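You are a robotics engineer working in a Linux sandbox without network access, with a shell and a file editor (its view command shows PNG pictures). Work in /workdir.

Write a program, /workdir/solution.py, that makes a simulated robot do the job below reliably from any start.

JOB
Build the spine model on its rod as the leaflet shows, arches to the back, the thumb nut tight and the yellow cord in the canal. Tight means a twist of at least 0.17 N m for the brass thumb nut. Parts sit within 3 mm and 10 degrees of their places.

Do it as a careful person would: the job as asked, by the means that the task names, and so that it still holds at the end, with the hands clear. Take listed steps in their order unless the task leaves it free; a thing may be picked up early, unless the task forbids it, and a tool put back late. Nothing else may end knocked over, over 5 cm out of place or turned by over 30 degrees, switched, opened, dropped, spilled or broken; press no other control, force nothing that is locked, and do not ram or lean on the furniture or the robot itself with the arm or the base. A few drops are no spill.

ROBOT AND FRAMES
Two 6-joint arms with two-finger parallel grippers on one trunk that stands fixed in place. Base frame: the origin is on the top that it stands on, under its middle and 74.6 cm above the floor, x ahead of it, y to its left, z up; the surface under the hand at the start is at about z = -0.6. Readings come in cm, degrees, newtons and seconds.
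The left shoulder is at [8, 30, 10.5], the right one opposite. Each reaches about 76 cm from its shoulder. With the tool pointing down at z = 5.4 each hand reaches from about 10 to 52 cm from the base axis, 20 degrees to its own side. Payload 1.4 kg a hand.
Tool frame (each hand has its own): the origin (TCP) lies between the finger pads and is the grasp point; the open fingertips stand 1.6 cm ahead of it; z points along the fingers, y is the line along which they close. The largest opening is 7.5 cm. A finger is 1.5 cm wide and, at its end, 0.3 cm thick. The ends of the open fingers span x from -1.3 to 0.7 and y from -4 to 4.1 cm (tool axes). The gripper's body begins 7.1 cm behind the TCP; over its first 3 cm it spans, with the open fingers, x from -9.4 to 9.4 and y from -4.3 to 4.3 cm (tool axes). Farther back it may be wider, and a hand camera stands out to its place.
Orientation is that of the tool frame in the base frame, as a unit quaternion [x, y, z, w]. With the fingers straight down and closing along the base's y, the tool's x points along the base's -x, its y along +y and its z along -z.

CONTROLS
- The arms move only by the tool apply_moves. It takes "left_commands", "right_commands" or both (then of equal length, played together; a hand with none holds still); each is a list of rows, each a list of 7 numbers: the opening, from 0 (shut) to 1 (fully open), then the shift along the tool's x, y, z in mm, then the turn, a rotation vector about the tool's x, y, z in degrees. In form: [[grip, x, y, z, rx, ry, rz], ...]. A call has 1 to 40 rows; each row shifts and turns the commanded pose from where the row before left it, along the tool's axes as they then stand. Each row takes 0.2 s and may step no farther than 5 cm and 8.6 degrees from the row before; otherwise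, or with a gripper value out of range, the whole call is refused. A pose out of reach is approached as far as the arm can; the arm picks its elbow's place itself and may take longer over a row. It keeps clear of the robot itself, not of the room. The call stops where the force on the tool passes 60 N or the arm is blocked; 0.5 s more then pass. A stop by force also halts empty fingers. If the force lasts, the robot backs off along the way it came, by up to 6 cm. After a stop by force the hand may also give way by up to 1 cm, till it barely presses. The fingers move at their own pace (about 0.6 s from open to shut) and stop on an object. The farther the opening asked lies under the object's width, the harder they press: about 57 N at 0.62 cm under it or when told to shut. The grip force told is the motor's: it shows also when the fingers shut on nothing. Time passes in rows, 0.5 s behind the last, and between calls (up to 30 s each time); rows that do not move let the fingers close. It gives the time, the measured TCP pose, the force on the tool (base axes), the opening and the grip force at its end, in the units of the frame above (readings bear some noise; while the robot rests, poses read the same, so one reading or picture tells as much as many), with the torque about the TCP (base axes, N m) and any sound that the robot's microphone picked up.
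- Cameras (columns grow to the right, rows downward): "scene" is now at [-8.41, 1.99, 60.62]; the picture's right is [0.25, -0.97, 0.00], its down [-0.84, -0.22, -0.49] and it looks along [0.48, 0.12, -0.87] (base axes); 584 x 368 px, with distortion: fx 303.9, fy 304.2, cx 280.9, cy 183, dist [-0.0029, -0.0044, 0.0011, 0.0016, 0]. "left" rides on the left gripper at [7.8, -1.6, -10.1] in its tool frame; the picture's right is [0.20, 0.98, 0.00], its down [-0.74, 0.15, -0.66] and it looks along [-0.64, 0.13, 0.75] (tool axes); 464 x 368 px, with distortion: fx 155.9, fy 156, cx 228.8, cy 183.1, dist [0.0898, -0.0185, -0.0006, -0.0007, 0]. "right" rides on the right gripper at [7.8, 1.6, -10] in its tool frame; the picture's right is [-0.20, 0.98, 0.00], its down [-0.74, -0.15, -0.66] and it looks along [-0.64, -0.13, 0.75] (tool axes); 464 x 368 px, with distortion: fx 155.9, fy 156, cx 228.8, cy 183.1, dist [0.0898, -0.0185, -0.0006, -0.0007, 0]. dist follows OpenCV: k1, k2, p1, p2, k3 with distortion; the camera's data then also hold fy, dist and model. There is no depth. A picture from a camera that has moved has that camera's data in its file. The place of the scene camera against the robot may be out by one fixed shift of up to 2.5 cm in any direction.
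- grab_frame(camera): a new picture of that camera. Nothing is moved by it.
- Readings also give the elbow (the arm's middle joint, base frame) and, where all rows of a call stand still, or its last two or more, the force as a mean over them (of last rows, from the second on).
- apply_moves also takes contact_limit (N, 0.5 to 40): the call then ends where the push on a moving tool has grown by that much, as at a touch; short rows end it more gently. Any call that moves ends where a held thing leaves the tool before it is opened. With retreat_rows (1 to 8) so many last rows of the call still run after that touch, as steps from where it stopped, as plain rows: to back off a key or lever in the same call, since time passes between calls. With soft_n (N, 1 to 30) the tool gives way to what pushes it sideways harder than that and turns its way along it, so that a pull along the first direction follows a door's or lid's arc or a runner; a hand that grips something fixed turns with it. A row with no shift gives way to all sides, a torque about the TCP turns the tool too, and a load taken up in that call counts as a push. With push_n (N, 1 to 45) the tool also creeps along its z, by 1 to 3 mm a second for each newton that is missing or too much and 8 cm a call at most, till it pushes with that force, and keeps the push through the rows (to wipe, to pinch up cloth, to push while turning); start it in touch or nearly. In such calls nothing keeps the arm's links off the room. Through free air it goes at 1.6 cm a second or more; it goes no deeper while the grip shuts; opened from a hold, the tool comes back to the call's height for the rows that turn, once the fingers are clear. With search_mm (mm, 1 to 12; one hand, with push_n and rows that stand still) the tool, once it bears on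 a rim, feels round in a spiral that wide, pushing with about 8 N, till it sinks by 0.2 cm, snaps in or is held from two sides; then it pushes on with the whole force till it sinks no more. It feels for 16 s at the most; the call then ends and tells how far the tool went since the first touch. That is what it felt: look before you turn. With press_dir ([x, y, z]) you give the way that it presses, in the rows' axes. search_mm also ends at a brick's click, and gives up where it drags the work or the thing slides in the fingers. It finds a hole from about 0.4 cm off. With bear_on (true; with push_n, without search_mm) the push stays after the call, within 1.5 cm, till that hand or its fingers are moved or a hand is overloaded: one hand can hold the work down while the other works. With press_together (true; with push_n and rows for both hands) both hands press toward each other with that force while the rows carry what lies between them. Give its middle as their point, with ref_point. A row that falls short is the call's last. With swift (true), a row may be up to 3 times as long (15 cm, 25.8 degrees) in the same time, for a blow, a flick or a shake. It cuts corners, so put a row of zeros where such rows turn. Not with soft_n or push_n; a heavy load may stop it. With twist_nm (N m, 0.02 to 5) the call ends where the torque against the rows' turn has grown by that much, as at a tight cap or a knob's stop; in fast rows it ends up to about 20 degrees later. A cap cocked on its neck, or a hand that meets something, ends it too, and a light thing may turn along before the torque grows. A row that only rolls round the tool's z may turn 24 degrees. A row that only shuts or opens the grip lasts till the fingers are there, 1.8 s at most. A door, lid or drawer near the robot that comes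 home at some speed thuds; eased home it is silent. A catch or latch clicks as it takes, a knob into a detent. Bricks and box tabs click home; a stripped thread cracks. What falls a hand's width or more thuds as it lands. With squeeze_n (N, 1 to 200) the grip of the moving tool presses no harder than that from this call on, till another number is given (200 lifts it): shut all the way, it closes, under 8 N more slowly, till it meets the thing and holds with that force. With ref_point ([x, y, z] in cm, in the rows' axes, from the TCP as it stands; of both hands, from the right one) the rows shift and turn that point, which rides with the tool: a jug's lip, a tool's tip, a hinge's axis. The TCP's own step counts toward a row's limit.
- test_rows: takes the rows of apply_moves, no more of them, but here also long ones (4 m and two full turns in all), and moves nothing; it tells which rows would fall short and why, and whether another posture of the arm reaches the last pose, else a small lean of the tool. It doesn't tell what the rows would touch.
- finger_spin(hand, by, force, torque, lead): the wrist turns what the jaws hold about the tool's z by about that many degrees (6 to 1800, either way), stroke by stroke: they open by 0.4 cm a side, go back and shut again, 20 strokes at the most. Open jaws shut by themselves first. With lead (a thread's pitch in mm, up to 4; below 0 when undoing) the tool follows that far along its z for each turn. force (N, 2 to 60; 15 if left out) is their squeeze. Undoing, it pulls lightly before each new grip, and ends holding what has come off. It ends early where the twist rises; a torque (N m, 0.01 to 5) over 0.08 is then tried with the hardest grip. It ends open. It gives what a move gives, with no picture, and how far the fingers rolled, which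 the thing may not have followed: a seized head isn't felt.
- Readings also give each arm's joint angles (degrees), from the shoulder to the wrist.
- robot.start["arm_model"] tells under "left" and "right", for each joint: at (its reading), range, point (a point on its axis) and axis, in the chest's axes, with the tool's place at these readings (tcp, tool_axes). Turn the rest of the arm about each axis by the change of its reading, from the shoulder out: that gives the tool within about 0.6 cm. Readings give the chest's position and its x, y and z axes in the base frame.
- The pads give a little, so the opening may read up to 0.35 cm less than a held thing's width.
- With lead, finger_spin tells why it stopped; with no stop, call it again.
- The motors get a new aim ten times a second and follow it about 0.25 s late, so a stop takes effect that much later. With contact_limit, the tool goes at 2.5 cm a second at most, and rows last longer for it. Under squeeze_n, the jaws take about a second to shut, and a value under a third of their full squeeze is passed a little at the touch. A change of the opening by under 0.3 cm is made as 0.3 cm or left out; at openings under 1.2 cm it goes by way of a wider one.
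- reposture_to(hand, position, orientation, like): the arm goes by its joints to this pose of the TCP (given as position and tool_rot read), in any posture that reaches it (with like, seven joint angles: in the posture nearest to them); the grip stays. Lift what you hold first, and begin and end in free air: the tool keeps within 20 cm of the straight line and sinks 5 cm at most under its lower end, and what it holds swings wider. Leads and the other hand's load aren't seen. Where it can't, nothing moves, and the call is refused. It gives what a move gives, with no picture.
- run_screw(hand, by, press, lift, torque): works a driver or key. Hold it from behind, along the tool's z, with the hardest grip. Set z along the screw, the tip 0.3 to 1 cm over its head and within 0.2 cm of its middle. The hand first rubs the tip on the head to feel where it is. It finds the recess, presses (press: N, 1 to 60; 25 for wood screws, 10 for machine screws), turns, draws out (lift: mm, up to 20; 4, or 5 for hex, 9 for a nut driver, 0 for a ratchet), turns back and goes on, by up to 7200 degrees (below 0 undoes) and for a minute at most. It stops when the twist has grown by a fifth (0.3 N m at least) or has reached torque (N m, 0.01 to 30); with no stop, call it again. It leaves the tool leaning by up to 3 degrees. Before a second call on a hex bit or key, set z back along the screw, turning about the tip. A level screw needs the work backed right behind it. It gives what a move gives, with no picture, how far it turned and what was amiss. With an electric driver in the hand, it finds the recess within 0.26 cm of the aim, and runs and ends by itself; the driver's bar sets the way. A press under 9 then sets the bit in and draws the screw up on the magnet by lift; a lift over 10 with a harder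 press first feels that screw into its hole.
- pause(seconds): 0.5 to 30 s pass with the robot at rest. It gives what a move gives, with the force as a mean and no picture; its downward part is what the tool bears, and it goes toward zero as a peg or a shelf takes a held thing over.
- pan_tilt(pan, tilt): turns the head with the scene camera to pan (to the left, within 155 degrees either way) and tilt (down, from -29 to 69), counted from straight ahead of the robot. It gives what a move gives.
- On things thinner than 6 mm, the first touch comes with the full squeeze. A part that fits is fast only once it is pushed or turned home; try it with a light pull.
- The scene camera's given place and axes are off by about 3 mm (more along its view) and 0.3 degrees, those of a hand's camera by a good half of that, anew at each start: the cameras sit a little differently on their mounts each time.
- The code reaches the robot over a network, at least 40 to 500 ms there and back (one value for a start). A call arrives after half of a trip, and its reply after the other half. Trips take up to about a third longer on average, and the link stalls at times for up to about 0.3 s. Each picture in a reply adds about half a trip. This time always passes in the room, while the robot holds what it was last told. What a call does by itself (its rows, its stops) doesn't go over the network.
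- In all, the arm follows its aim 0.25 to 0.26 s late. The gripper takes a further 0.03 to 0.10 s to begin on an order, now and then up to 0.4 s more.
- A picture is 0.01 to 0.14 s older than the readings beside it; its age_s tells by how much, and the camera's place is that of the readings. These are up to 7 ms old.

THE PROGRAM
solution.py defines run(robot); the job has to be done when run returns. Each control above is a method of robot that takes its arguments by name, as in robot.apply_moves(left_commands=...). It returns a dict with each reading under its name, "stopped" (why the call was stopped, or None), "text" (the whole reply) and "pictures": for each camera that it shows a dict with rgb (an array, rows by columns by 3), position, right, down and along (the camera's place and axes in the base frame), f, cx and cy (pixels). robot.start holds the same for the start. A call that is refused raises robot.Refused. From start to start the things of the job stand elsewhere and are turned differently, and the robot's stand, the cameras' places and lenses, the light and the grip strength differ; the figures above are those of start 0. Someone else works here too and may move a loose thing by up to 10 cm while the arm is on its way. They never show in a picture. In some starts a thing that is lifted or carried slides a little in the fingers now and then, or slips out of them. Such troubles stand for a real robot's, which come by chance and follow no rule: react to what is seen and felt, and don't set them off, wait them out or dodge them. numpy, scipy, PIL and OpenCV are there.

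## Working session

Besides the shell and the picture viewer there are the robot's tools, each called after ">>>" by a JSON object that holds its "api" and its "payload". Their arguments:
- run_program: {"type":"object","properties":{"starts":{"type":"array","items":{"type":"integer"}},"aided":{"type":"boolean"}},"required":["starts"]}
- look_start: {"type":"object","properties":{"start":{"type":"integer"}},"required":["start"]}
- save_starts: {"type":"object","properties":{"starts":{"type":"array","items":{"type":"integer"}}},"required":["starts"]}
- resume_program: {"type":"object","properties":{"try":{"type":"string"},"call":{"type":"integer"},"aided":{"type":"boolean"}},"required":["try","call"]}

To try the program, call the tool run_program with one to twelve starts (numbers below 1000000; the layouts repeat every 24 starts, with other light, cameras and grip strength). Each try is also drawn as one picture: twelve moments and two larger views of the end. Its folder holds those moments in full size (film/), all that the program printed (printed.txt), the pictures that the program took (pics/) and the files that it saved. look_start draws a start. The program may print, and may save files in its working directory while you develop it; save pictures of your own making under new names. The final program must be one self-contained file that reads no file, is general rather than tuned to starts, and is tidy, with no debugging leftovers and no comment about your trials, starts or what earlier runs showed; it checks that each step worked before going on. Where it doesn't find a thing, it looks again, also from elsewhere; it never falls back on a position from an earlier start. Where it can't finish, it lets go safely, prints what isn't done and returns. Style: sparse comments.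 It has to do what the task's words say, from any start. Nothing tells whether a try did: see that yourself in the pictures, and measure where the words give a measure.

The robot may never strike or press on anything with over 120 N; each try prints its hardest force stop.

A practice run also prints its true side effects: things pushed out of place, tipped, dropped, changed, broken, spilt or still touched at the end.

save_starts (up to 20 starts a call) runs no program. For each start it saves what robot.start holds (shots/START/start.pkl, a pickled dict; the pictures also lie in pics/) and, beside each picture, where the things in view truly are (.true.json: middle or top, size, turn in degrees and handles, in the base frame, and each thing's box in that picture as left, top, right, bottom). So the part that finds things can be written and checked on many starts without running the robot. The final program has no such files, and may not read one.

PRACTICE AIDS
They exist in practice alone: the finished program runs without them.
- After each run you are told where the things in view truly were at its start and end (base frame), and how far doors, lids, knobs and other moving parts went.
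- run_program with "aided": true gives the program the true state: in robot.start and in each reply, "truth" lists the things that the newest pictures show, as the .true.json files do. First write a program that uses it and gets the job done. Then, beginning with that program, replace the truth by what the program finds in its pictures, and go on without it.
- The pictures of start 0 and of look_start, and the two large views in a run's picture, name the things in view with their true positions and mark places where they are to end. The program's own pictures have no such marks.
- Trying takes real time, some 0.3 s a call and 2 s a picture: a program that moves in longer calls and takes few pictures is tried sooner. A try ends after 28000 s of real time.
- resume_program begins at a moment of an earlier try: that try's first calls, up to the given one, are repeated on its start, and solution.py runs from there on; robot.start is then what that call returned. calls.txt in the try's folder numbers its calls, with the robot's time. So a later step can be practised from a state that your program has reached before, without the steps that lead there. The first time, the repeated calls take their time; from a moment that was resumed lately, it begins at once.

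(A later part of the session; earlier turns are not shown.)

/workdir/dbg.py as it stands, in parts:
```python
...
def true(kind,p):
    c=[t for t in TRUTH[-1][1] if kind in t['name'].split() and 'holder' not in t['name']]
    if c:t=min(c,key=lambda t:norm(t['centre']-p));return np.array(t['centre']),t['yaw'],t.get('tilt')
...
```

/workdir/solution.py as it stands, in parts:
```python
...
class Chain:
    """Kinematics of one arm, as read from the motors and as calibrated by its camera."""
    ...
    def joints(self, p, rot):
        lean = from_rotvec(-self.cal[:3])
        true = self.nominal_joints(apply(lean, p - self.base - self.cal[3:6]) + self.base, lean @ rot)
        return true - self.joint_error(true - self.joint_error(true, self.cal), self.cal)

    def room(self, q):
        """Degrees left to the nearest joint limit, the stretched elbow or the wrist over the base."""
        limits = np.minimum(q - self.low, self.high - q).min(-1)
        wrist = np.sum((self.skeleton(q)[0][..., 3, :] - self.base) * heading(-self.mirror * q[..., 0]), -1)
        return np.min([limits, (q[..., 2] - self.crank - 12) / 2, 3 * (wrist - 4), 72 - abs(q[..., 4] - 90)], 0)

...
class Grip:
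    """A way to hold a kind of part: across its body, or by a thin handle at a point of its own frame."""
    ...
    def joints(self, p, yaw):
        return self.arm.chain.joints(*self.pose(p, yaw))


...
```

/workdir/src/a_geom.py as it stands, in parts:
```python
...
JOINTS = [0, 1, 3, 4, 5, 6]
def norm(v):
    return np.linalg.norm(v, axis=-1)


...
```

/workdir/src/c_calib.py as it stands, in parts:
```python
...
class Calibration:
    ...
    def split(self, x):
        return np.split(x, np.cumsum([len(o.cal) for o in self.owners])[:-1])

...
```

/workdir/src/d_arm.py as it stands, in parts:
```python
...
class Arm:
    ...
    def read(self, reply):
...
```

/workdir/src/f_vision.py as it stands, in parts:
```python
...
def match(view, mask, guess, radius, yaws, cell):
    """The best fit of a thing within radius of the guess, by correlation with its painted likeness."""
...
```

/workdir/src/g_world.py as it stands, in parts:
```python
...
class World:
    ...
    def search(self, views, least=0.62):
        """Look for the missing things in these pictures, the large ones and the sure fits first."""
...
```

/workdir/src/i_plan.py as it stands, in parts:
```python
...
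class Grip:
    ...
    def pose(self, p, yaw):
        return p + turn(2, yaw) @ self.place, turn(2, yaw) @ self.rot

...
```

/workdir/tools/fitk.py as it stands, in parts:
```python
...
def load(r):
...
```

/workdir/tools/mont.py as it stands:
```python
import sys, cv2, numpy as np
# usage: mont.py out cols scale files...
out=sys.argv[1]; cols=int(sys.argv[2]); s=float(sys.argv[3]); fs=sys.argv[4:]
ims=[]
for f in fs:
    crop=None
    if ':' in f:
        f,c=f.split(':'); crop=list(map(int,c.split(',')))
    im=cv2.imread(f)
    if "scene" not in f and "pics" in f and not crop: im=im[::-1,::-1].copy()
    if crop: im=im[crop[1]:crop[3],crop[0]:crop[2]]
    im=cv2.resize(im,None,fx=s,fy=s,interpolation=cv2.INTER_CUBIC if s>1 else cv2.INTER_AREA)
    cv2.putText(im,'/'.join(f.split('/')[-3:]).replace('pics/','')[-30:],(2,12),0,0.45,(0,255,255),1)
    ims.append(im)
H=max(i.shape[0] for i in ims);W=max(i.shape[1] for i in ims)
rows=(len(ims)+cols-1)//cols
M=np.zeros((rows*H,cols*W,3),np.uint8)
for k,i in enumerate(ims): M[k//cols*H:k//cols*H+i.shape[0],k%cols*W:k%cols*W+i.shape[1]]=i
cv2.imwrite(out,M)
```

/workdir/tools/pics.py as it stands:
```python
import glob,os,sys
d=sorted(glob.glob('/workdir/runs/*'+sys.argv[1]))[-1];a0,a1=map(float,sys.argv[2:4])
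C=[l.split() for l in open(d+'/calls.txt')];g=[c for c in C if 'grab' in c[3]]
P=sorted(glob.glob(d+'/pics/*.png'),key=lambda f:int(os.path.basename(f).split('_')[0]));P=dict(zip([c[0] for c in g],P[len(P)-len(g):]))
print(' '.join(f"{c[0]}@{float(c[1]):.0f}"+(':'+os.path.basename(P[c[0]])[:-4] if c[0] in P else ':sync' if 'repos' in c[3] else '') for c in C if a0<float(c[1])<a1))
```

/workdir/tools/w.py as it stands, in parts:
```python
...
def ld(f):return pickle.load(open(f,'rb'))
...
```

```bash
cd /workdir && cat > tools/inhand.py <<'E'
import glob,re,numpy as np
def nums(s):return [float(x) for x in re.findall(r'-?\d+\.?\d*',s)]
R=[]
for f in sorted(glob.glob('/workdir/runs/0[345]*/printed.txt')):
    if int(f.split('/')[-2][:3])<37:continue
    L=[l for l in open(f) if re.match(r'\d+  (look|pick|put) ',l)]
    for a,b,c,d in zip(L,L[1:],L[2:],L[3:]):
        if [x.split()[1] for x in(a,b,c,d)]!=['look','pick','put','look']:continue
        if a.split()[3]!=d.split()[3]:continue
        p=np.array(nums(re.search(r'\[.*?\]',a)[0]));w=b.split();side=w[3];tw,ti=float(w[4]),float(w[5])
        yaw=float(c.split()[-1]);pp=np.array(nums(re.search(r'\[.*?\]',c)[0]));q,e=[np.array(nums(x)) for x in re.findall(r'\[.*?\]',d)[:2]]
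        if np.linalg.norm(q-pp)>4:continue
        h=np.radians(yaw+tw);r=np.linalg.norm(p-[6,30 if side=='left' else -30])
        R.append((r,f.split('/')[-2].replace('_start',':'),w[2][:4],side[0],tw,ti,e@[np.cos(h),np.sin(h)],e@[-np.sin(h),np.cos(h)]))
R.sort()
for r in R:
    if r[0]>50 or abs(r[6])>.45:print('%.0f %s %s %s tw%.0f ti%.0f fwd %.2f lat %.2f'%r)
A=np.array([r[6:] for r in R if r[0]<50]);print(len(A),A.mean(0),A.std(0))
E
python3 tools/inhand.py
```

```text
12 040:108 disc l tw45 ti-20 fwd 0.49 lat -0.02
19 041:113 disc r tw0 ti0 fwd 0.61 lat 0.10
30 058:223 purp l tw0 ti0 fwd 0.47 lat -0.01
30 056:200 disc r tw120 ti44 fwd 0.75 lat -0.04
31 037:68 oran l tw0 ti0 fwd 0.49 lat -0.19
35 038:103 red l tw0 ti0 fwd 0.45 lat 0.78
39 040:108 yell l tw0 ti0 fwd -0.45 lat 0.16
47 058:223 yell r tw0 ti0 fwd 0.56 lat 0.44
48 058:223 gree l tw180 ti25 fwd -0.60 lat -0.36
48 040:127 gree l tw180 ti25 fwd -0.66 lat -0.19
50 058:215 gree r tw180 ti0 fwd -0.04 lat 0.15
50 054:204 disc r tw90 ti12 fwd -0.37 lat 0.18
50 041:119 gree r tw180 ti0 fwd -0.25 lat 0.08
50 040:108 disc r tw90 ti12 fwd -0.80 lat -0.04
50 058:220 gree r tw0 ti25 fwd -0.18 lat 0.08
50 038:104 disc r tw15 ti0 fwd 0.04 lat 0.11
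50 058:219 nut r tw0 ti25 fwd 0.08 lat -0.37
50 054:200 disc r tw15 ti0 fwd -0.09 lat -0.08
51 037:76 disc r tw90 ti25 fwd 0.24 lat 0.03
51 058:220 cord r tw180 ti25 fwd 0.01 lat -0.28
51 038:114 gree l tw180 ti25 fwd 0.06 lat -0.31
51 040:138 gree l tw180 ti25 fwd 0.02 lat -0.59
51 041:115 disc l tw60 ti-20 fwd 0.18 lat -0.01
51 038:96 yell l tw180 ti25 fwd 0.02 lat 0.06
52 058:220 disc r tw73 ti25 fwd -0.03 lat 0.14
52 038:112 disc r tw90 ti25 fwd 0.09 lat -0.16
52 041:119 disc r tw90 ti25 fwd 0.34 lat -0.30
52 037:64 disc r tw90 ti25 fwd 0.30 lat -0.16
52 037:70 yell l tw180 ti25 fwd -0.00 lat 0.03
52 054:206 disc r tw0 ti25 fwd -0.12 lat 0.12
52 058:215 disc r tw90 ti25 fwd 0.11 lat 0.01
52 040:110 disc r tw0 ti25 fwd -0.04 lat 0.16
52 058:214 yell l tw180 ti25 fwd -0.20 lat 0.13
52 058:223 nut r tw0 ti50 fwd -0.11 lat 0.31
52 041:119 blue l tw180 ti25 fwd 0.09 lat -0.19
52 058:215 blue l tw180 ti25 fwd 0.14 lat -0.03
53 041:113 blue l tw180 ti25 fwd -0.05 lat 0.04
53 047:117 cord r tw0 ti25 fwd 0.03 lat 0.06
53 041:117 cord r tw0 ti25 fwd -0.11 lat -0.07
53 058:222 disc l tw0 ti25 fwd -0.08 lat -0.12
53 058:209 blue l tw180 ti25 fwd -0.86 lat -0.06
54 040:138 coll r tw0 ti25 fwd -0.04 lat 0.25
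54 038:103 disc r tw90 ti25 fwd -0.03 lat 0.04
54 040:127 disc r tw90 ti25 fwd -0.12 lat -0.03
54 058:223 disc r tw90 ti25 fwd 0.20 lat 0.14
54 041:115 disc r tw90 ti25 fwd -0.67 lat -0.02
54 041:113 disc r tw90 ti25 fwd 0.00 lat 0.00
55 058:225 gree r tw180 ti25 fwd -0.01 lat 0.21
55 038:104 cord r tw180 ti25 fwd 0.01 lat 0.01
55 054:200 cord r tw180 ti25 fwd -0.23 lat 0.18
55 058:221 disc r tw0 ti25 fwd 0.02 lat 0.00
55 058:209 disc r tw90 ti25 fwd -0.05 lat -0.23
55 041:105 gree r tw180 ti25 fwd -0.40 lat 0.12
55 058:214 disc l tw73 ti51 fwd 0.06 lat 0.12
55 041:111 cord r tw155 ti-20 fwd -0.73 lat 0.59
55 038:104 blue l tw0 ti12 fwd 0.02 lat 0.31
56 054:200 blue l tw0 ti12 fwd 0.15 lat 0.27
56 058:209 disc r tw90 ti36 fwd 0.04 lat -0.37
56 038:96 disc r tw90 ti36 fwd -0.08 lat -0.01
56 041:113 disc r tw90 ti36 fwd -0.24 lat -0.01
56 058:222 blue l tw0 ti50 fwd 0.06 lat -0.06
58 054:202 disc r tw165 ti36 fwd -0.06 lat 0.11
58 058:202 disc r tw-14 ti36 fwd -0.23 lat 0.17
59 040:105 disc r tw105 ti-35 fwd -0.09 lat -0.05
59 058:229 disc l tw0 ti50 fwd -0.14 lat 0.18
60 058:215 coll l tw0 ti50 fwd -0.48 lat -0.08
60 040:127 coll r tw0 ti50 fwd 0.02 lat -0.02
61 058:223 coll r tw0 ti36 fwd -0.10 lat 0.35
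61 037:82 disc r tw75 ti44 fwd -0.44 lat -0.05
62 040:109 disc r tw150 ti44 fwd 0.06 lat 0.02
62 058:229 disc r tw107 ti44 fwd 0.02 lat -0.09
64 037:76 blue l tw0 ti50 fwd -0.49 lat 0.53
65 054:204 cord r tw180 ti44 fwd -0.09 lat -0.02
65 040:108 cord r tw180 ti44 fwd 0.02 lat -1.16
65 058:220 blue l tw-80 ti44 fwd -0.02 lat -5.13
66 040:127 disc r tw0 ti50 fwd -0.24 lat 0.09
66 038:103 disc r tw0 ti50 fwd -0.17 lat 0.11
66 058:223 disc r tw0 ti50 fwd -0.34 lat 0.39
67 054:206 nut r tw0 ti51 fwd 0.42 lat 0.11
68 040:110 nut r tw0 ti51 fwd 0.01 lat 0.04
399 [ 0.09672352 -0.01703526] [0.17756708 0.20447985]
```

```bash
cd /workdir && cat > tools/miss.py <<'E'
import glob,os,sys,re
for r in sys.argv[1:]:
    d=sorted(glob.glob('/workdir/runs/*'+r))[-1]
    C=[l.split() for l in open(d+'/calls.txt')];g=[c for c in C if 'grab' in c[3]]
    P=sorted(glob.glob(d+'/pics/*.png'),key=lambda f:int(os.path.basename(f).split('_')[0]));P=dict(zip([c[0] for c in g],P[len(P)-len(g):]))
    s=''.join('S' if 'scene' in P.get(c[0],'') else 'H' if c[0] in P else 'y' if 'repos' in c[3] else 'm' for c in C)
    for m in re.finditer('H(m{4,6})ym{1,3}S(y?m+H)',s):
        print(r,C[m.start()][:2],len(m[1]),*[os.path.basename(P[C[i][0]]) for i in range(m.start(),m.end()) if C[i][0] in P])
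E
python3 tools/miss.py 059_start230 059_start233 059_start234
```

```text
059_start230 ['135', '272.9'] 5 157_right.png 167_scene.png 170_right.png
059_start230 ['482', '829.7'] 5 510_right.png 519_scene.png 522_right.png
059_start233 ['56', '158.2'] 5 069_right.png 079_scene.png 082_left.png
059_start234 ['113', '297.6'] 5 136_right.png 146_scene.png 149_right.png
```

```bash
cd /workdir && python3 tools/mont.py /tmp/a.png 4 1.0 runs/059_start230/pics/{157_right,170_right}.png runs/059_start234/pics/{136_right,149_right}.png runs/059_start233/pics/{069_right,079_scene,082_left,000_scene}.png
```

```text
(no output)
```

View /tmp/a.png

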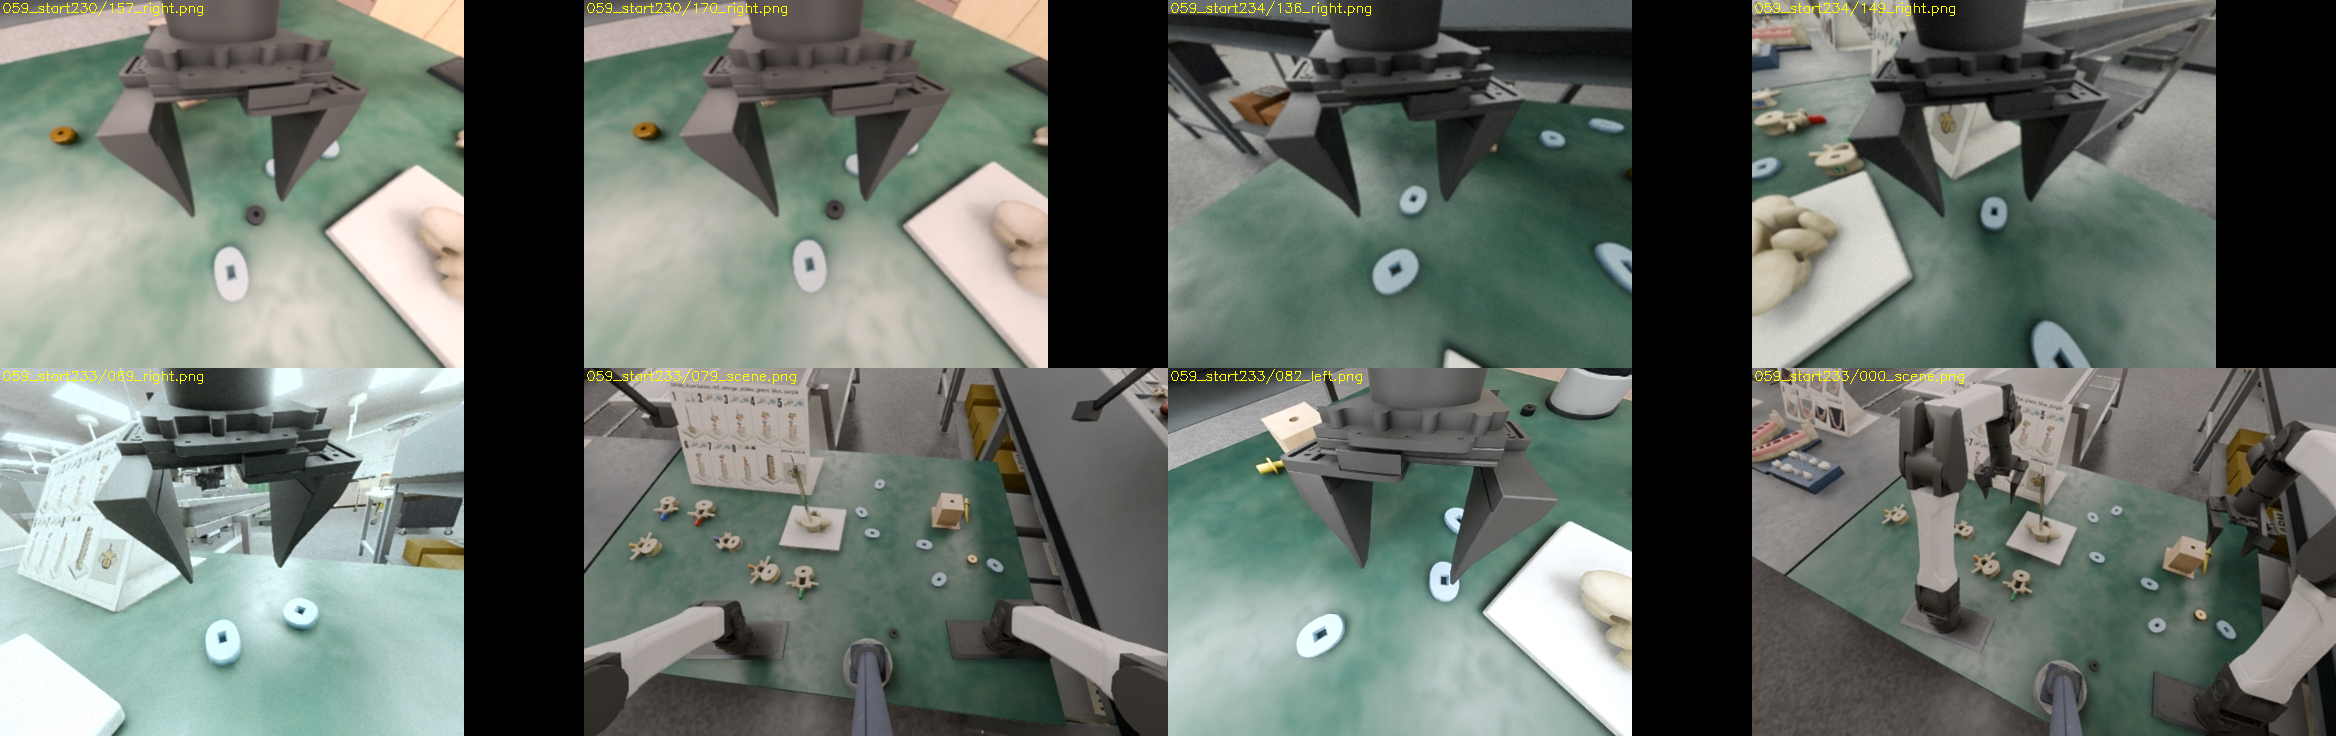

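```bash
cd /workdir; grep -h ' X ' runs/056*/printed.txt | grep -v 'touch nan' | grep touch | awk '{print $5,$9,$14}' | tr -d r | sort -n | awk '{printf "r%s t%s %s; ",$1,$2,$3}'; echo; sed -n 1,60p tools/w.py; python3 - <<'E'
import sys;sys.path.insert(0,'/workdir')
from solution import *
import pickle
s=pickle.load(open('/workdir/shots/14/start.pkl','rb'))
c=Chain(s,'right');print(c.low,c.high,c.base,c.links,c.hand)
class A:chain=c;middle=np.zeros(3)
for t in(44,51,53):
  g=Grip(A,'nut',0,t);print(t,[(r,round(float(c.room(g.joints(c.base*[1,1,0]+[r,0,-.6],0))),1)) for r in np.arange(65,71,.5)])
E
```

```text
r32 t0 0.12; r35 t0 0.17; r36 t0 0.06; r39 t0 -0.03; r39 t0 -0.09; r39 t0 0.07; r43 t0 -0.01; r43 t0 0.01; r43 t0 0.31; r44 t0 0.02; r44 t0 0.18; r44 t25 -0.07; r45 t0 -0.03; r47 t0 0.20; r49 t36 -0.04; r50 t0 0.03; r50 t0 0.07; r52 t25 -0.00; r52 t25 0.06; r52 t25 0.12; r55 t44 -0.01; r56 t12 0.20; r58 t36 0.10; 
import sys,pickle,json,glob,os,time
for _f in sorted(glob.glob('/workdir/src/[a-w]_*.py')):exec(compile(open(_f).read(),_f,'exec'))
np.set_printoptions(suppress=True,precision=2,linewidth=170)
def mont(ims,cols,out='v/a.png'):
    H=max(i.shape[0] for i in ims);W=max(i.shape[1] for i in ims)
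    M=np.zeros(((len(ims)+cols-1)//cols*H,cols*W,3),np.uint8)
    for k,i in enumerate(ims):
        if i.ndim==2:i=np.dstack([i]*3)
        M[k//cols*H:k//cols*H+i.shape[0],k%cols*W:k%cols*W+i.shape[1]]=i
    cv2.imwrite(out,M[:,:,::-1])
def warp(cam,P,img=None):
    uv=cam.project(P).astype(np.float32);return cv2.remap(cam.rgb if img is None else img,uv[...,0],uv[...,1],cv2.INTER_CUBIC)
def ld(f):return pickle.load(open(f,'rb'))
def thing(t):
    n=t['name'];k=next((k for k in ('holder','stand','leaflet','disc','collar','nut','cord',*TIPS) if k in n.split()),None);c=vec(*t['centre'][:2],0);y=t['yaw']+90
    if k is None or k=='stand' and 'spine' not in n:return None
    if k in TIPS:c=c-heading(y)*(t['size'][1]-VERTEBRAE[k][1])/2
    if k=='stand':c=c-heading(y)*1.25
    if k=='cord':c=c-heading(y)*2.4
    return Thing(k,c,y)
def draw(v,things,s=2,col=(255,0,255),im=None):
    im=cv2.resize(v.rgb,None,fx=s,fy=s,interpolation=cv2.INTER_CUBIC) if im is None else im
    for t in things:
        for pts,l in t.shape.solids:
            uv=(v.project(pts@turn(2,t.yaw).T+t.p)+.5)*s-.5;cv2.polylines(im,[cv2.convexHull((uv*16).astype(np.int32))],True,col,1,cv2.LINE_AA,4)
    return im
def crop(v,t,size=300,others=()):
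    uv=v.project(t.shape.points@turn(2,t.yaw).T+t.p);c=(uv.min(0)+uv.max(0))/2;s=min(size/(np.ptp(uv,axis=0).max()*1.15+6),8)
    im=cv2.getRectSubPix(draw(v,[t,*others],s),(size,size),tuple(map(float,(c+.5)*s)));cv2.putText(im,'%s %.2f'%(t.kind,t.score),(2,12),0,.45,(255,255,0));return im
def load_run(name,call=None):
    d=sorted(glob.glob(f'/workdir/runs/*{name}'))[-1];D=ld(d+'/D.pkl')
    ch={s:Chain(D['start'],s) for s in('left','right')};ch['scene']=Head()
    Ss=sorted(glob.glob(d+'/S*.pkl'),key=lambda f:int(os.path.basename(f)[1:-4]));S=ld(d+f'/S{call}.pkl' if call else Ss[0]) if Ss else None
    if S:
        for k,c in zip(('left','right','scene'),S['cals']):ch[k].cal=c
    V=[]
    for p in D['pics']:
        v=View(dict(p['pic'],rgb=cv2.imdecode(p['pic']['rgb'],1)),ch[p['side']],p['q'],p['play'],p['opening']);v.t=p['t'];v.side=p['side']
        balls=np.vstack([np.c_[Body(ch[s],7.5).centres(q),Body(ch[s],7.5).radii] for s,q in zip(('left','right'),p['qs']) if s!=p['side']])
        v.robot=frame_blocks(ch['left'],12.0),balls*[1,1,1,1.25];V.append(v)
    W=World.__new__(World);W.knocks=[]
    if S:
        W.middle,W.yaw,W.refuted,W.things=S['middle'],S['yaw'],[],[]
        for t in S['things']:x=Thing.__new__(Thing);x.__dict__.update(t);W.things.append(x)
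    return D,V,W,ch
def job(name,call=None):
    D,V,W,ch=load_run(name,call)
    class R:start=D['start'];Refused=Exception
    j=Builder(R);j.calibration.adopt(np.concatenate([ch[k].cal for k in('left','right','scene')]));j.world=W;j.builder=j.arms[0];j.D,j.V=D,V
    for v in V:v.owner=dict(zip(('left','right','scene'),j.calibration.owners))[v.side]
    for a in j.arms:a.q=a.aim=a.goal=PARK
    return j
def scatter(P,title,w=380,h=280):
    im=np.full((h,w,3),255,np.uint8);xy=np.array([p[:2] for p in P],float);lo,hi=xy.min(0),xy.max(0)
    f=lambda x,y:(int(35+(x-lo[0])/(hi[0]-lo[0])*(w-45)),int(h-20-(y-lo[1])/(hi[1]-lo[1])*(h-40)))
    for a in(0,1):
        st=10**np.floor(np.log10((hi[a]-lo[a])/1.6))
        for t in np.arange(np.ceil(lo[a]/st),hi[a]/st)*st:
            p,q=(f(t,lo[1]),f(t,hi[1])) if a==0 else (f(lo[0],t),f(hi[0],t));cv2.line(im,p,q,(225,225,225));cv2.putText(im,f'{t:.2g}',(p[0]-10,h-5) if a==0 else (0,p[1]+4),0,.35,(0,0,0))
    for p in P:cv2.circle(im,f(*p[:2]),2 if len(p)<4 or p[3] else 3,p[2],-1 if len(p)<4 or p[3] else 1)
[-148.  -88.    2.  -88.    2. -118.] [173. 118. 175.  88. 178. 118.] [  6.   -29.98  10.51] [ 2.0001     26.40381791 25.22258115  7.40777855] [4.40061310e+00 3.07945642e-03 1.66286991e+01]
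44 [(np.float64(65.0), 7.6), (np.float64(65.5), 5.1), (np.float64(66.0), 1.8), (np.float64(66.5), -6.0), (np.float64(67.0), -6.0), (np.float64(67.5), -6.0), (np.float64(68.0), -6.0), (np.float64(68.5), -6.0), (np.float64(69.0), -6.0), (np.float64(69.5), -6.0), (np.float64(70.0), -6.0), (np.float64(70.5), -6.0)]
51 [(np.float64(65.0), 17.7), (np.float64(65.5), 16.3), (np.float64(66.0), 14.8), (np.float64(66.5), 13.2), (np.float64(67.0), 11.5), (np.float64(67.5), 9.5), (np.float64(68.0), 7.4), (np.float64(68.5), 4.7), (np.float64(69.0), 1.3), (np.float64(69.5), -6.0), (np.float64(70.0), -6.0), (np.float64(70.5), -6.0)]
53 [(np.float64(65.0), 19.8), (np.float64(65.5), 18.5), (np.float64(66.0), 17.1), (np.float64(66.5), 15.7), (np.float64(67.0), 14.2), (np.float64(67.5), 12.5), (np.float64(68.0), 10.7), (np.float64(68.5), 8.7), (np.float64(69.0), 6.4), (np.float64(69.5), 3.5), (np.float64(70.0), -0.8), (np.float64(70.5), -6.0)]
```

```bash
cd /workdir && python3 - <<'E'
import glob,re,numpy as np
def nums(s):return [float(x) for x in re.findall(r'-?\d+\.?\d*',s)]
R=[]
for f in sorted(glob.glob('/workdir/runs/0[345]*/printed.txt')):
    if int(f.split('/')[-2][:3])<37:continue
    L=[l for l in open(f) if re.match(r'\d+  (look|pick|put) ',l)]
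    for a,b in zip(L,L[1:]):
        if [x.split()[1] for x in(a,b)]!=['look','pick']:continue
        p=np.array(nums(re.search(r'\[.*?\]',a)[0]));w=b.split();ti=np.radians(float(w[5]));o=nums(re.search(r'\[.*?\]',b)[0])
        R.append((np.linalg.norm(p-[6,30 if w[3]=='left' else -30]),o[0]*np.sin(ti)+o[2]*np.cos(ti),o[0]*np.cos(ti)-o[2]*np.sin(ti),w[2] in('disc','collar','nut')))
R=np.array(R)
for a,b in((0,25),(25,35),(35,45),(45,55),(55,70)):
    S=R[(R[:,0]>a)&(R[:,0]<b)&(R[:,3]>0)];print(a,b,len(S),'hand high by',np.percentile(S[:,1],[0,5,50,95,100]).round(2),'fwd',np.percentile(S[:,2],[0,5,50,95,100]).round(2))
E
cat runs/059_start230/calls.txt | sed -n '135,143p'; ls runs/059_start230; cat runs/059_start230/pics/510_right.json | tr -d ' \n' | cut -c1-700
```

```text
0 25 65 hand high by [-0.19 -0.12  0.    0.2   0.29] fwd [-0.17 -0.14 -0.    0.1   0.18]
25 35 186 hand high by [-0.23 -0.15 -0.03  0.1   0.19] fwd [-0.21 -0.12  0.01  0.15  0.31]
35 45 171 hand high by [-0.26 -0.17 -0.03  0.16  0.32] fwd [-0.21 -0.13  0.    0.13  0.18]
45 55 103 hand high by [-0.3  -0.16 -0.01  0.32  0.49] fwd [-0.33 -0.09  0.04  0.22  0.34]
55 70 38 hand high by [-0.52 -0.32 -0.02  0.32  0.49] fwd [-0.2  -0.06  0.04  0.18  0.21]
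135 272.9 s grab_frame
136 277.7 s apply_moves
137 278.9 s apply_moves
138 279.9 s apply_moves
139 281.1 s apply_moves
140 282.1 s apply_moves
141 282.9 s reposture_to
142 284.4 s apply_moves
143 287.8 s apply_moves
calls.txt
film
film.png
pics
printed.txt
solution.py
{"position":[53.59,-47.26,11.19],"right":[0.3597,0.9276,0.1007],"down":[0.0188,-0.115,0.9932],"along":[0.9329,-0.3554,-0.0589],"f":155.9,"cx":228.8,"cy":183.1,"fy":156.0,"dist":[0.0898,-0.0185,-0.0006,-0.0007,0],"model":"radial","age_s":0.095}
```

```bash
cd /workdir; python3 tools/pics.py 059_start238 1050 1800 | tr ' ' '\n' | grep : | tr '\n' ' '; python3 - <<'E'
import json
for t in json.load(open('/workdir/shots/22/pics/000_scene.true.json')):
    if 'stand' in t['name']:print(t)
E
```

```text
603@1166:sync 612@1185:644_left 614@1188:647_left 616@1190:649_left 618@1193:651_left 620@1195:653_left 621@1195:654_scene 622@1197:sync 624@1202:657_left 631@1215:664_scene 652@1251:sync 657@1264:sync 662@1276:sync 667@1288:sync 672@1301:sync 677@1314:sync 682@1327:sync 687@1339:sync 692@1352:sync 697@1365:sync 702@1377:sync 707@1389:sync 712@1401:sync 717@1414:sync 722@1426:sync 727@1438:sync 732@1450:sync 737@1463:sync 742@1475:sync 747@1487:sync 752@1501:sync 756@1508:sync 758@1510:sync 801@1561:sync 805@1568:sync 807@1570:sync 850@1620:sync 854@1627:sync 856@1629:sync 879@1657:sync 881@1659:919_scene 883@1661:921_left 885@1663:923_left 887@1665:925_left 889@1668:927_left 891@1670:929_left 892@1671:930_scene 893@1674:sync 896@1682:934_right 907@1699:945_scene 908@1700:sync 911@1710:949_left 936@1749:974_scene Traceback (most recent call last):
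  File "<stdin>", line 3, in <module>
TypeError: string indices must be integers, not 'str'
```

```bash
cd /workdir && grep -h -A12 'spine stand' shots/22/pics/000_*.true.json | tr -d ' \n' | cut -c1-200; echo; ls runs/059_start238/pics/*scene.png | xargs -n1 basename | tr '\n' ' '; cat tools/mont.py | head -20; python3 tools/pics.py 059_start238 950 1170
```

```text
000_scene.png 008_scene.png 010_scene.png 012_scene.png 066_scene.png 078_scene.png 088_scene.png 099_scene.png 113_scene.png 130_scene.png 142_scene.png 160_scene.png 176_scene.png 188_scene.png 199_scene.png 215_scene.png 227_scene.png 237_scene.png 252_scene.png 267_scene.png 277_scene.png 287_scene.png 297_scene.png 309_scene.png 323_scene.png 333_scene.png 342_scene.png 356_scene.png 366_scene.png 374_scene.png 388_scene.png 398_scene.png 407_scene.png 422_scene.png 433_scene.png 442_scene.png 456_scene.png 466_scene.png 474_scene.png 484_scene.png 494_scene.png 504_scene.png 654_scene.png 664_scene.png 919_scene.png 930_scene.png 945_scene.png 974_scene.png import sys, cv2, numpy as np
# usage: mont.py out cols scale files...
out=sys.argv[1]; cols=int(sys.argv[2]); s=float(sys.argv[3]); fs=sys.argv[4:]
ims=[]
for f in fs:
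    crop=None
    if ':' in f:
        f,c=f.split(':'); crop=list(map(int,c.split(',')))
    im=cv2.imread(f)
    if "scene" not in f and "pics" in f and not crop: im=im[::-1,::-1].copy()
    if crop: im=im[crop[1]:crop[3],crop[0]:crop[2]]
    im=cv2.resize(im,None,fx=s,fy=s,interpolation=cv2.INTER_CUBIC if s>1 else cv2.INTER_AREA)
    cv2.putText(im,'/'.join(f.split('/')[-3:]).replace('pics/','')[-30:],(2,12),0,0.45,(0,255,255),1)
    ims.append(im)
H=max(i.shape[0] for i in ims);W=max(i.shape[1] for i in ims)
rows=(len(ims)+cols-1)//cols
M=np.zeros((rows*H,cols*W,3),np.uint8)
for k,i in enumerate(ims): M[k//cols*H:k//cols*H+i.shape[0],k%cols*W:k%cols*W+i.shape[1]]=i
cv2.imwrite(out,M)
469@955 470@957 471@958 472@959 473@961 474@964 475@964:504_scene 476@966 477@968 478@969 479@971 480@972 481@974 482@975 483@977 484@979 485@980 486@982 487@984 488@985 489@986 490@988 491@990 492@992 493@993 494@994 495@996 496@998 497@999 498@1001 499@1002 500@1004 501@1006 502@1007 503@1009 504@1010 505@1012 506@1014 507@1015 508@1017 509@1019 510@1020 511@1022 512@1024 513@1025 514@1026 515@1028 516@1030 517@1031 518@1033 519@1034 520@1036 521@1037 522@1039 523@1040 524@1042 525@1044 526@1046 527@1047 528@1048 529@1050 530@1051 531@1053 532@1055 533@1056 534@1058 535@1060 536@1061 537@1063 538@1064 539@1066 540@1067 541@1069 542@1070 543@1072 544@1074 545@1075 546@1077 547@1079 548@1080 549@1082 550@1083 551@1085 552@1086 553@1088 554@1090 555@1091 556@1093 557@1094 558@1096 559@1097 560@1099 561@1100 562@1102 563@1104 564@1106 565@1107 566@1108 567@1110 568@1112 569@1113 570@1115 571@1116 572@1118 573@1119 574@1121 575@1123 576@1124 577@1126 578@1127 579@1129 580@1131 581@1132 582@1134 583@1135 584@1137 585@1138 586@1140 587@1142 588@1143 589@1145 590@1146 591@1148 592@1150 593@1151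 594@1153 595@1154 596@1156 597@1157 598@1159 599@1161 600@1162 601@1164 602@1165 603@1166:sync 604@1167
```

```bash
cd /workdir && P=runs/059_start238/pics; c=170,40,330,220; python3 tools/mont.py /tmp/a.png 6 2.2 $P/012_scene.png:$c $P/484_scene.png:$c $P/504_scene.png:$c $P/654_scene.png:$c $P/664_scene.png:$c $P/974_scene.png:$c; grep -l 'spine stand' shots/22/pics/* ; ls runs/059_start238/film
```

```text
00_0s.png
01_89s.png
02_239s.png
03_410s.png
04_594s.png
05_715s.png
06_895s.png
07_1069s.png
08_1215s.png
09_1423s.png
10_1671s.png
11_1749s.png
```

View /tmp/a.png

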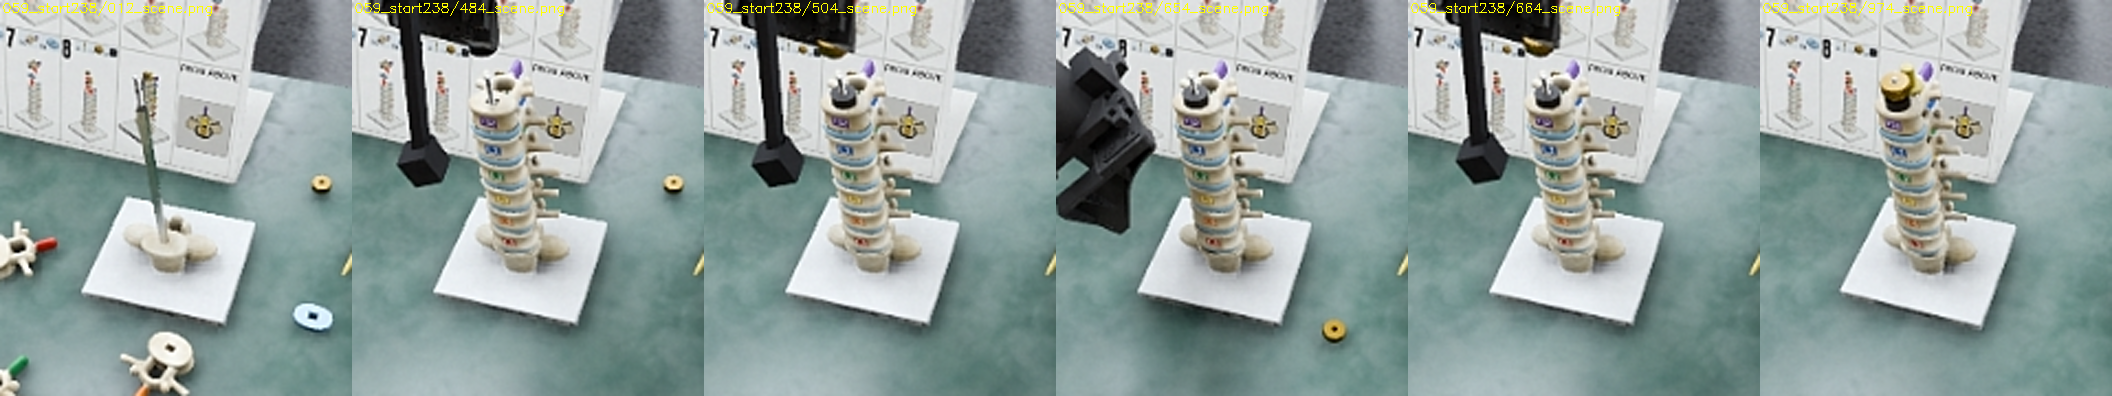

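```bash
cd /workdir && cat > tools/snugs.py <<'E'
exec(open('/workdir/tools/w.py').read())
for name in sys.argv[1:]:
    d=sorted(glob.glob(f'/workdir/runs/*{name}'))[-1];D=ld(d+'/D.pkl')
    S=ld(sorted(glob.glob(d+'/S*.pkl'),key=lambda f:int(os.path.basename(f)[1:-4]))[-1]);s=S['builder'];ch=Chain(D['start'],s);ch.cal=S['cals'][s=='right']
    st=[t for t in S['things'] if t['kind']=='stand'][0]['p'];out='';last=-9
    for n,k,kw,r in D['mov']:
        if k!='pause':continue
        p=ch.pose(np.array(r[s+'_joint angles'])[JOINTS])[0];t=(r[s+'_wrist_torque']+np.cross((p-st)/100,r[s+'_ft_force']))[2]
        if n-last>3:f=t;out+='\n |'
        last=n;out+=' %.0f/%.0f/%.0f/%.0f'%((t-f)*100,r[s+'_ft_force'][2],*r['yaws'][:2])
    print(name,out)
E
python3 tools/snugs.py 058_start214; python3 - <<'E'
import pickle,glob,numpy as np
for d in sorted(glob.glob('/workdir/runs/0[345]*/D.pkl')):
    if not(37<=int(d.split('/')[-2][:3])<=41 or d.split('/')[-2][:3] in('054','058')):continue
    D=pickle.load(open(d,'rb'))
    y=[(t['yaw']) for _,T in D['truth'] for t in T if 'red tip' in t['name'] and t['centre'][2]>5 and t['centre'][2]<8.5]
    n=int(d.split('start')[1].split('/')[0])
    if y:print(f'{n}({n%24}):{y[-1]-y[0]:.0f}',end=' ')
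E
```

```text
058_start214 
 | 0/2/-80/-113 -8/8/-80/-113 12/12/-82/-113 12/12/-85/-113 16/13/-88/-113 16/13/-91/-113 15/12/-95/-113 18/13/-98/-113 26/10/-101/-113 29/12/-104/-113 27/10/-107/-113 28/10/-110/-113 35/10/-113/-113 34/10/-115/-113 43/10/-119/-113
64(16):0 66(18):0 68(20):0 70(22):-2 76(4):0 82(10):-1 103(7):0 104(8):0 112(16):-1 114(18):1 96(0):0 98(2):-1 112(16):-2 105(9):0 108(12):-1 109(13):0 110(14):1 127(7):0 138(18):-1 105(9):-1 111(15):-1 113(17):-1 115(19):-1 117(21):0 119(23):1 200(8):-1 202(10):-2 204(12):-2 206(14):0 202(10):-1 209(17):-2 214(22):-8 215(23):0 219(3):-5 220(4):-1 221(5):-2 222(6):-2 223(7):0 225(9):-1 227(11):0 229(13):0 
```

```bash
cd /workdir && for r in 230 231; do python3 - $r <<'E'
import glob,os,sys,re
d=sorted(glob.glob('/workdir/runs/059*'+sys.argv[1]))[-1]
C=[l.split() for l in open(d+'/calls.txt')];g=[c for c in C if 'grab' in c[3]]
P=sorted(glob.glob(d+'/pics/*.png'),key=lambda f:int(os.path.basename(f).split('_')[0]));P=dict(zip([c[0] for c in g],P[len(P)-len(g):]))
s=''.join(' S'+os.path.basename(P[c[0]])[:3]+f'({c[0]})' if 'scene' in P.get(c[0],'') else 'H' if c[0] in P else 'y' if 'repos' in c[3] else '.' for c in C[50:480])
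print(s)
E
done
```

```text
H S064(52)y.H.......... S081(66)y.H...... S092(76)................ S111(93)y..H.......... S128(108)y..H...... S140(119)............ S154(132)y.H.....y.. S167(144)y.H.......... S182(158)y.H...... S193(168)........ S202(177)y.H.......... S217(191)y.H...... S227(201)............ S240(214)y.H.......... S255(228)y.H...... S265(238)................ S283(255)y.Hy.H...... S296(268)......... S306(278)y.H...... S316(288)........... S328(300)y.Hy.H S335(307)y.H.......... S349(321)y.H...... S359(331).......... S370(342)y.H...... S380(352)........ S389(361)y..H.......... S404(376)y..H...... S415(387)......... S425(397)y.H...... S435(407).............. S450(422)y.H...... S460(432)....... S468(440)y.H...... S478(450)............................ S507(479)y
H S064(52)y.H...... S075(62)......... S086(72)y..H.......... S103(87)y..H...... S116(98).......... S128(109)y.H.......... S143(123)y.H...... S154(133)............ S168(146)y.H...... S179(156).......... S190(167)y.H...... S201(177)......... S211(187)y..H.......... S227(202)y..H...... S239(213).......... S250(224)y.H...... S260(234)......... S270(244)y..H.......... S286(259)y..H...... S297(270).......... S308(281)y.H...... S318(291)......... S328(301)y..H.....y.y. S342(315) S343(316)y.H.......... S357(330)y..H...... S368(341)........ S377(350)y.H...... S387(360)........ S396(369)y..H.......... S411(384)y..H...... S422(395).......... S433(406)y.H...... S443(416)...... S450(423)y.H...... S460(433).............y....y....y....y....y....y....y...
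```

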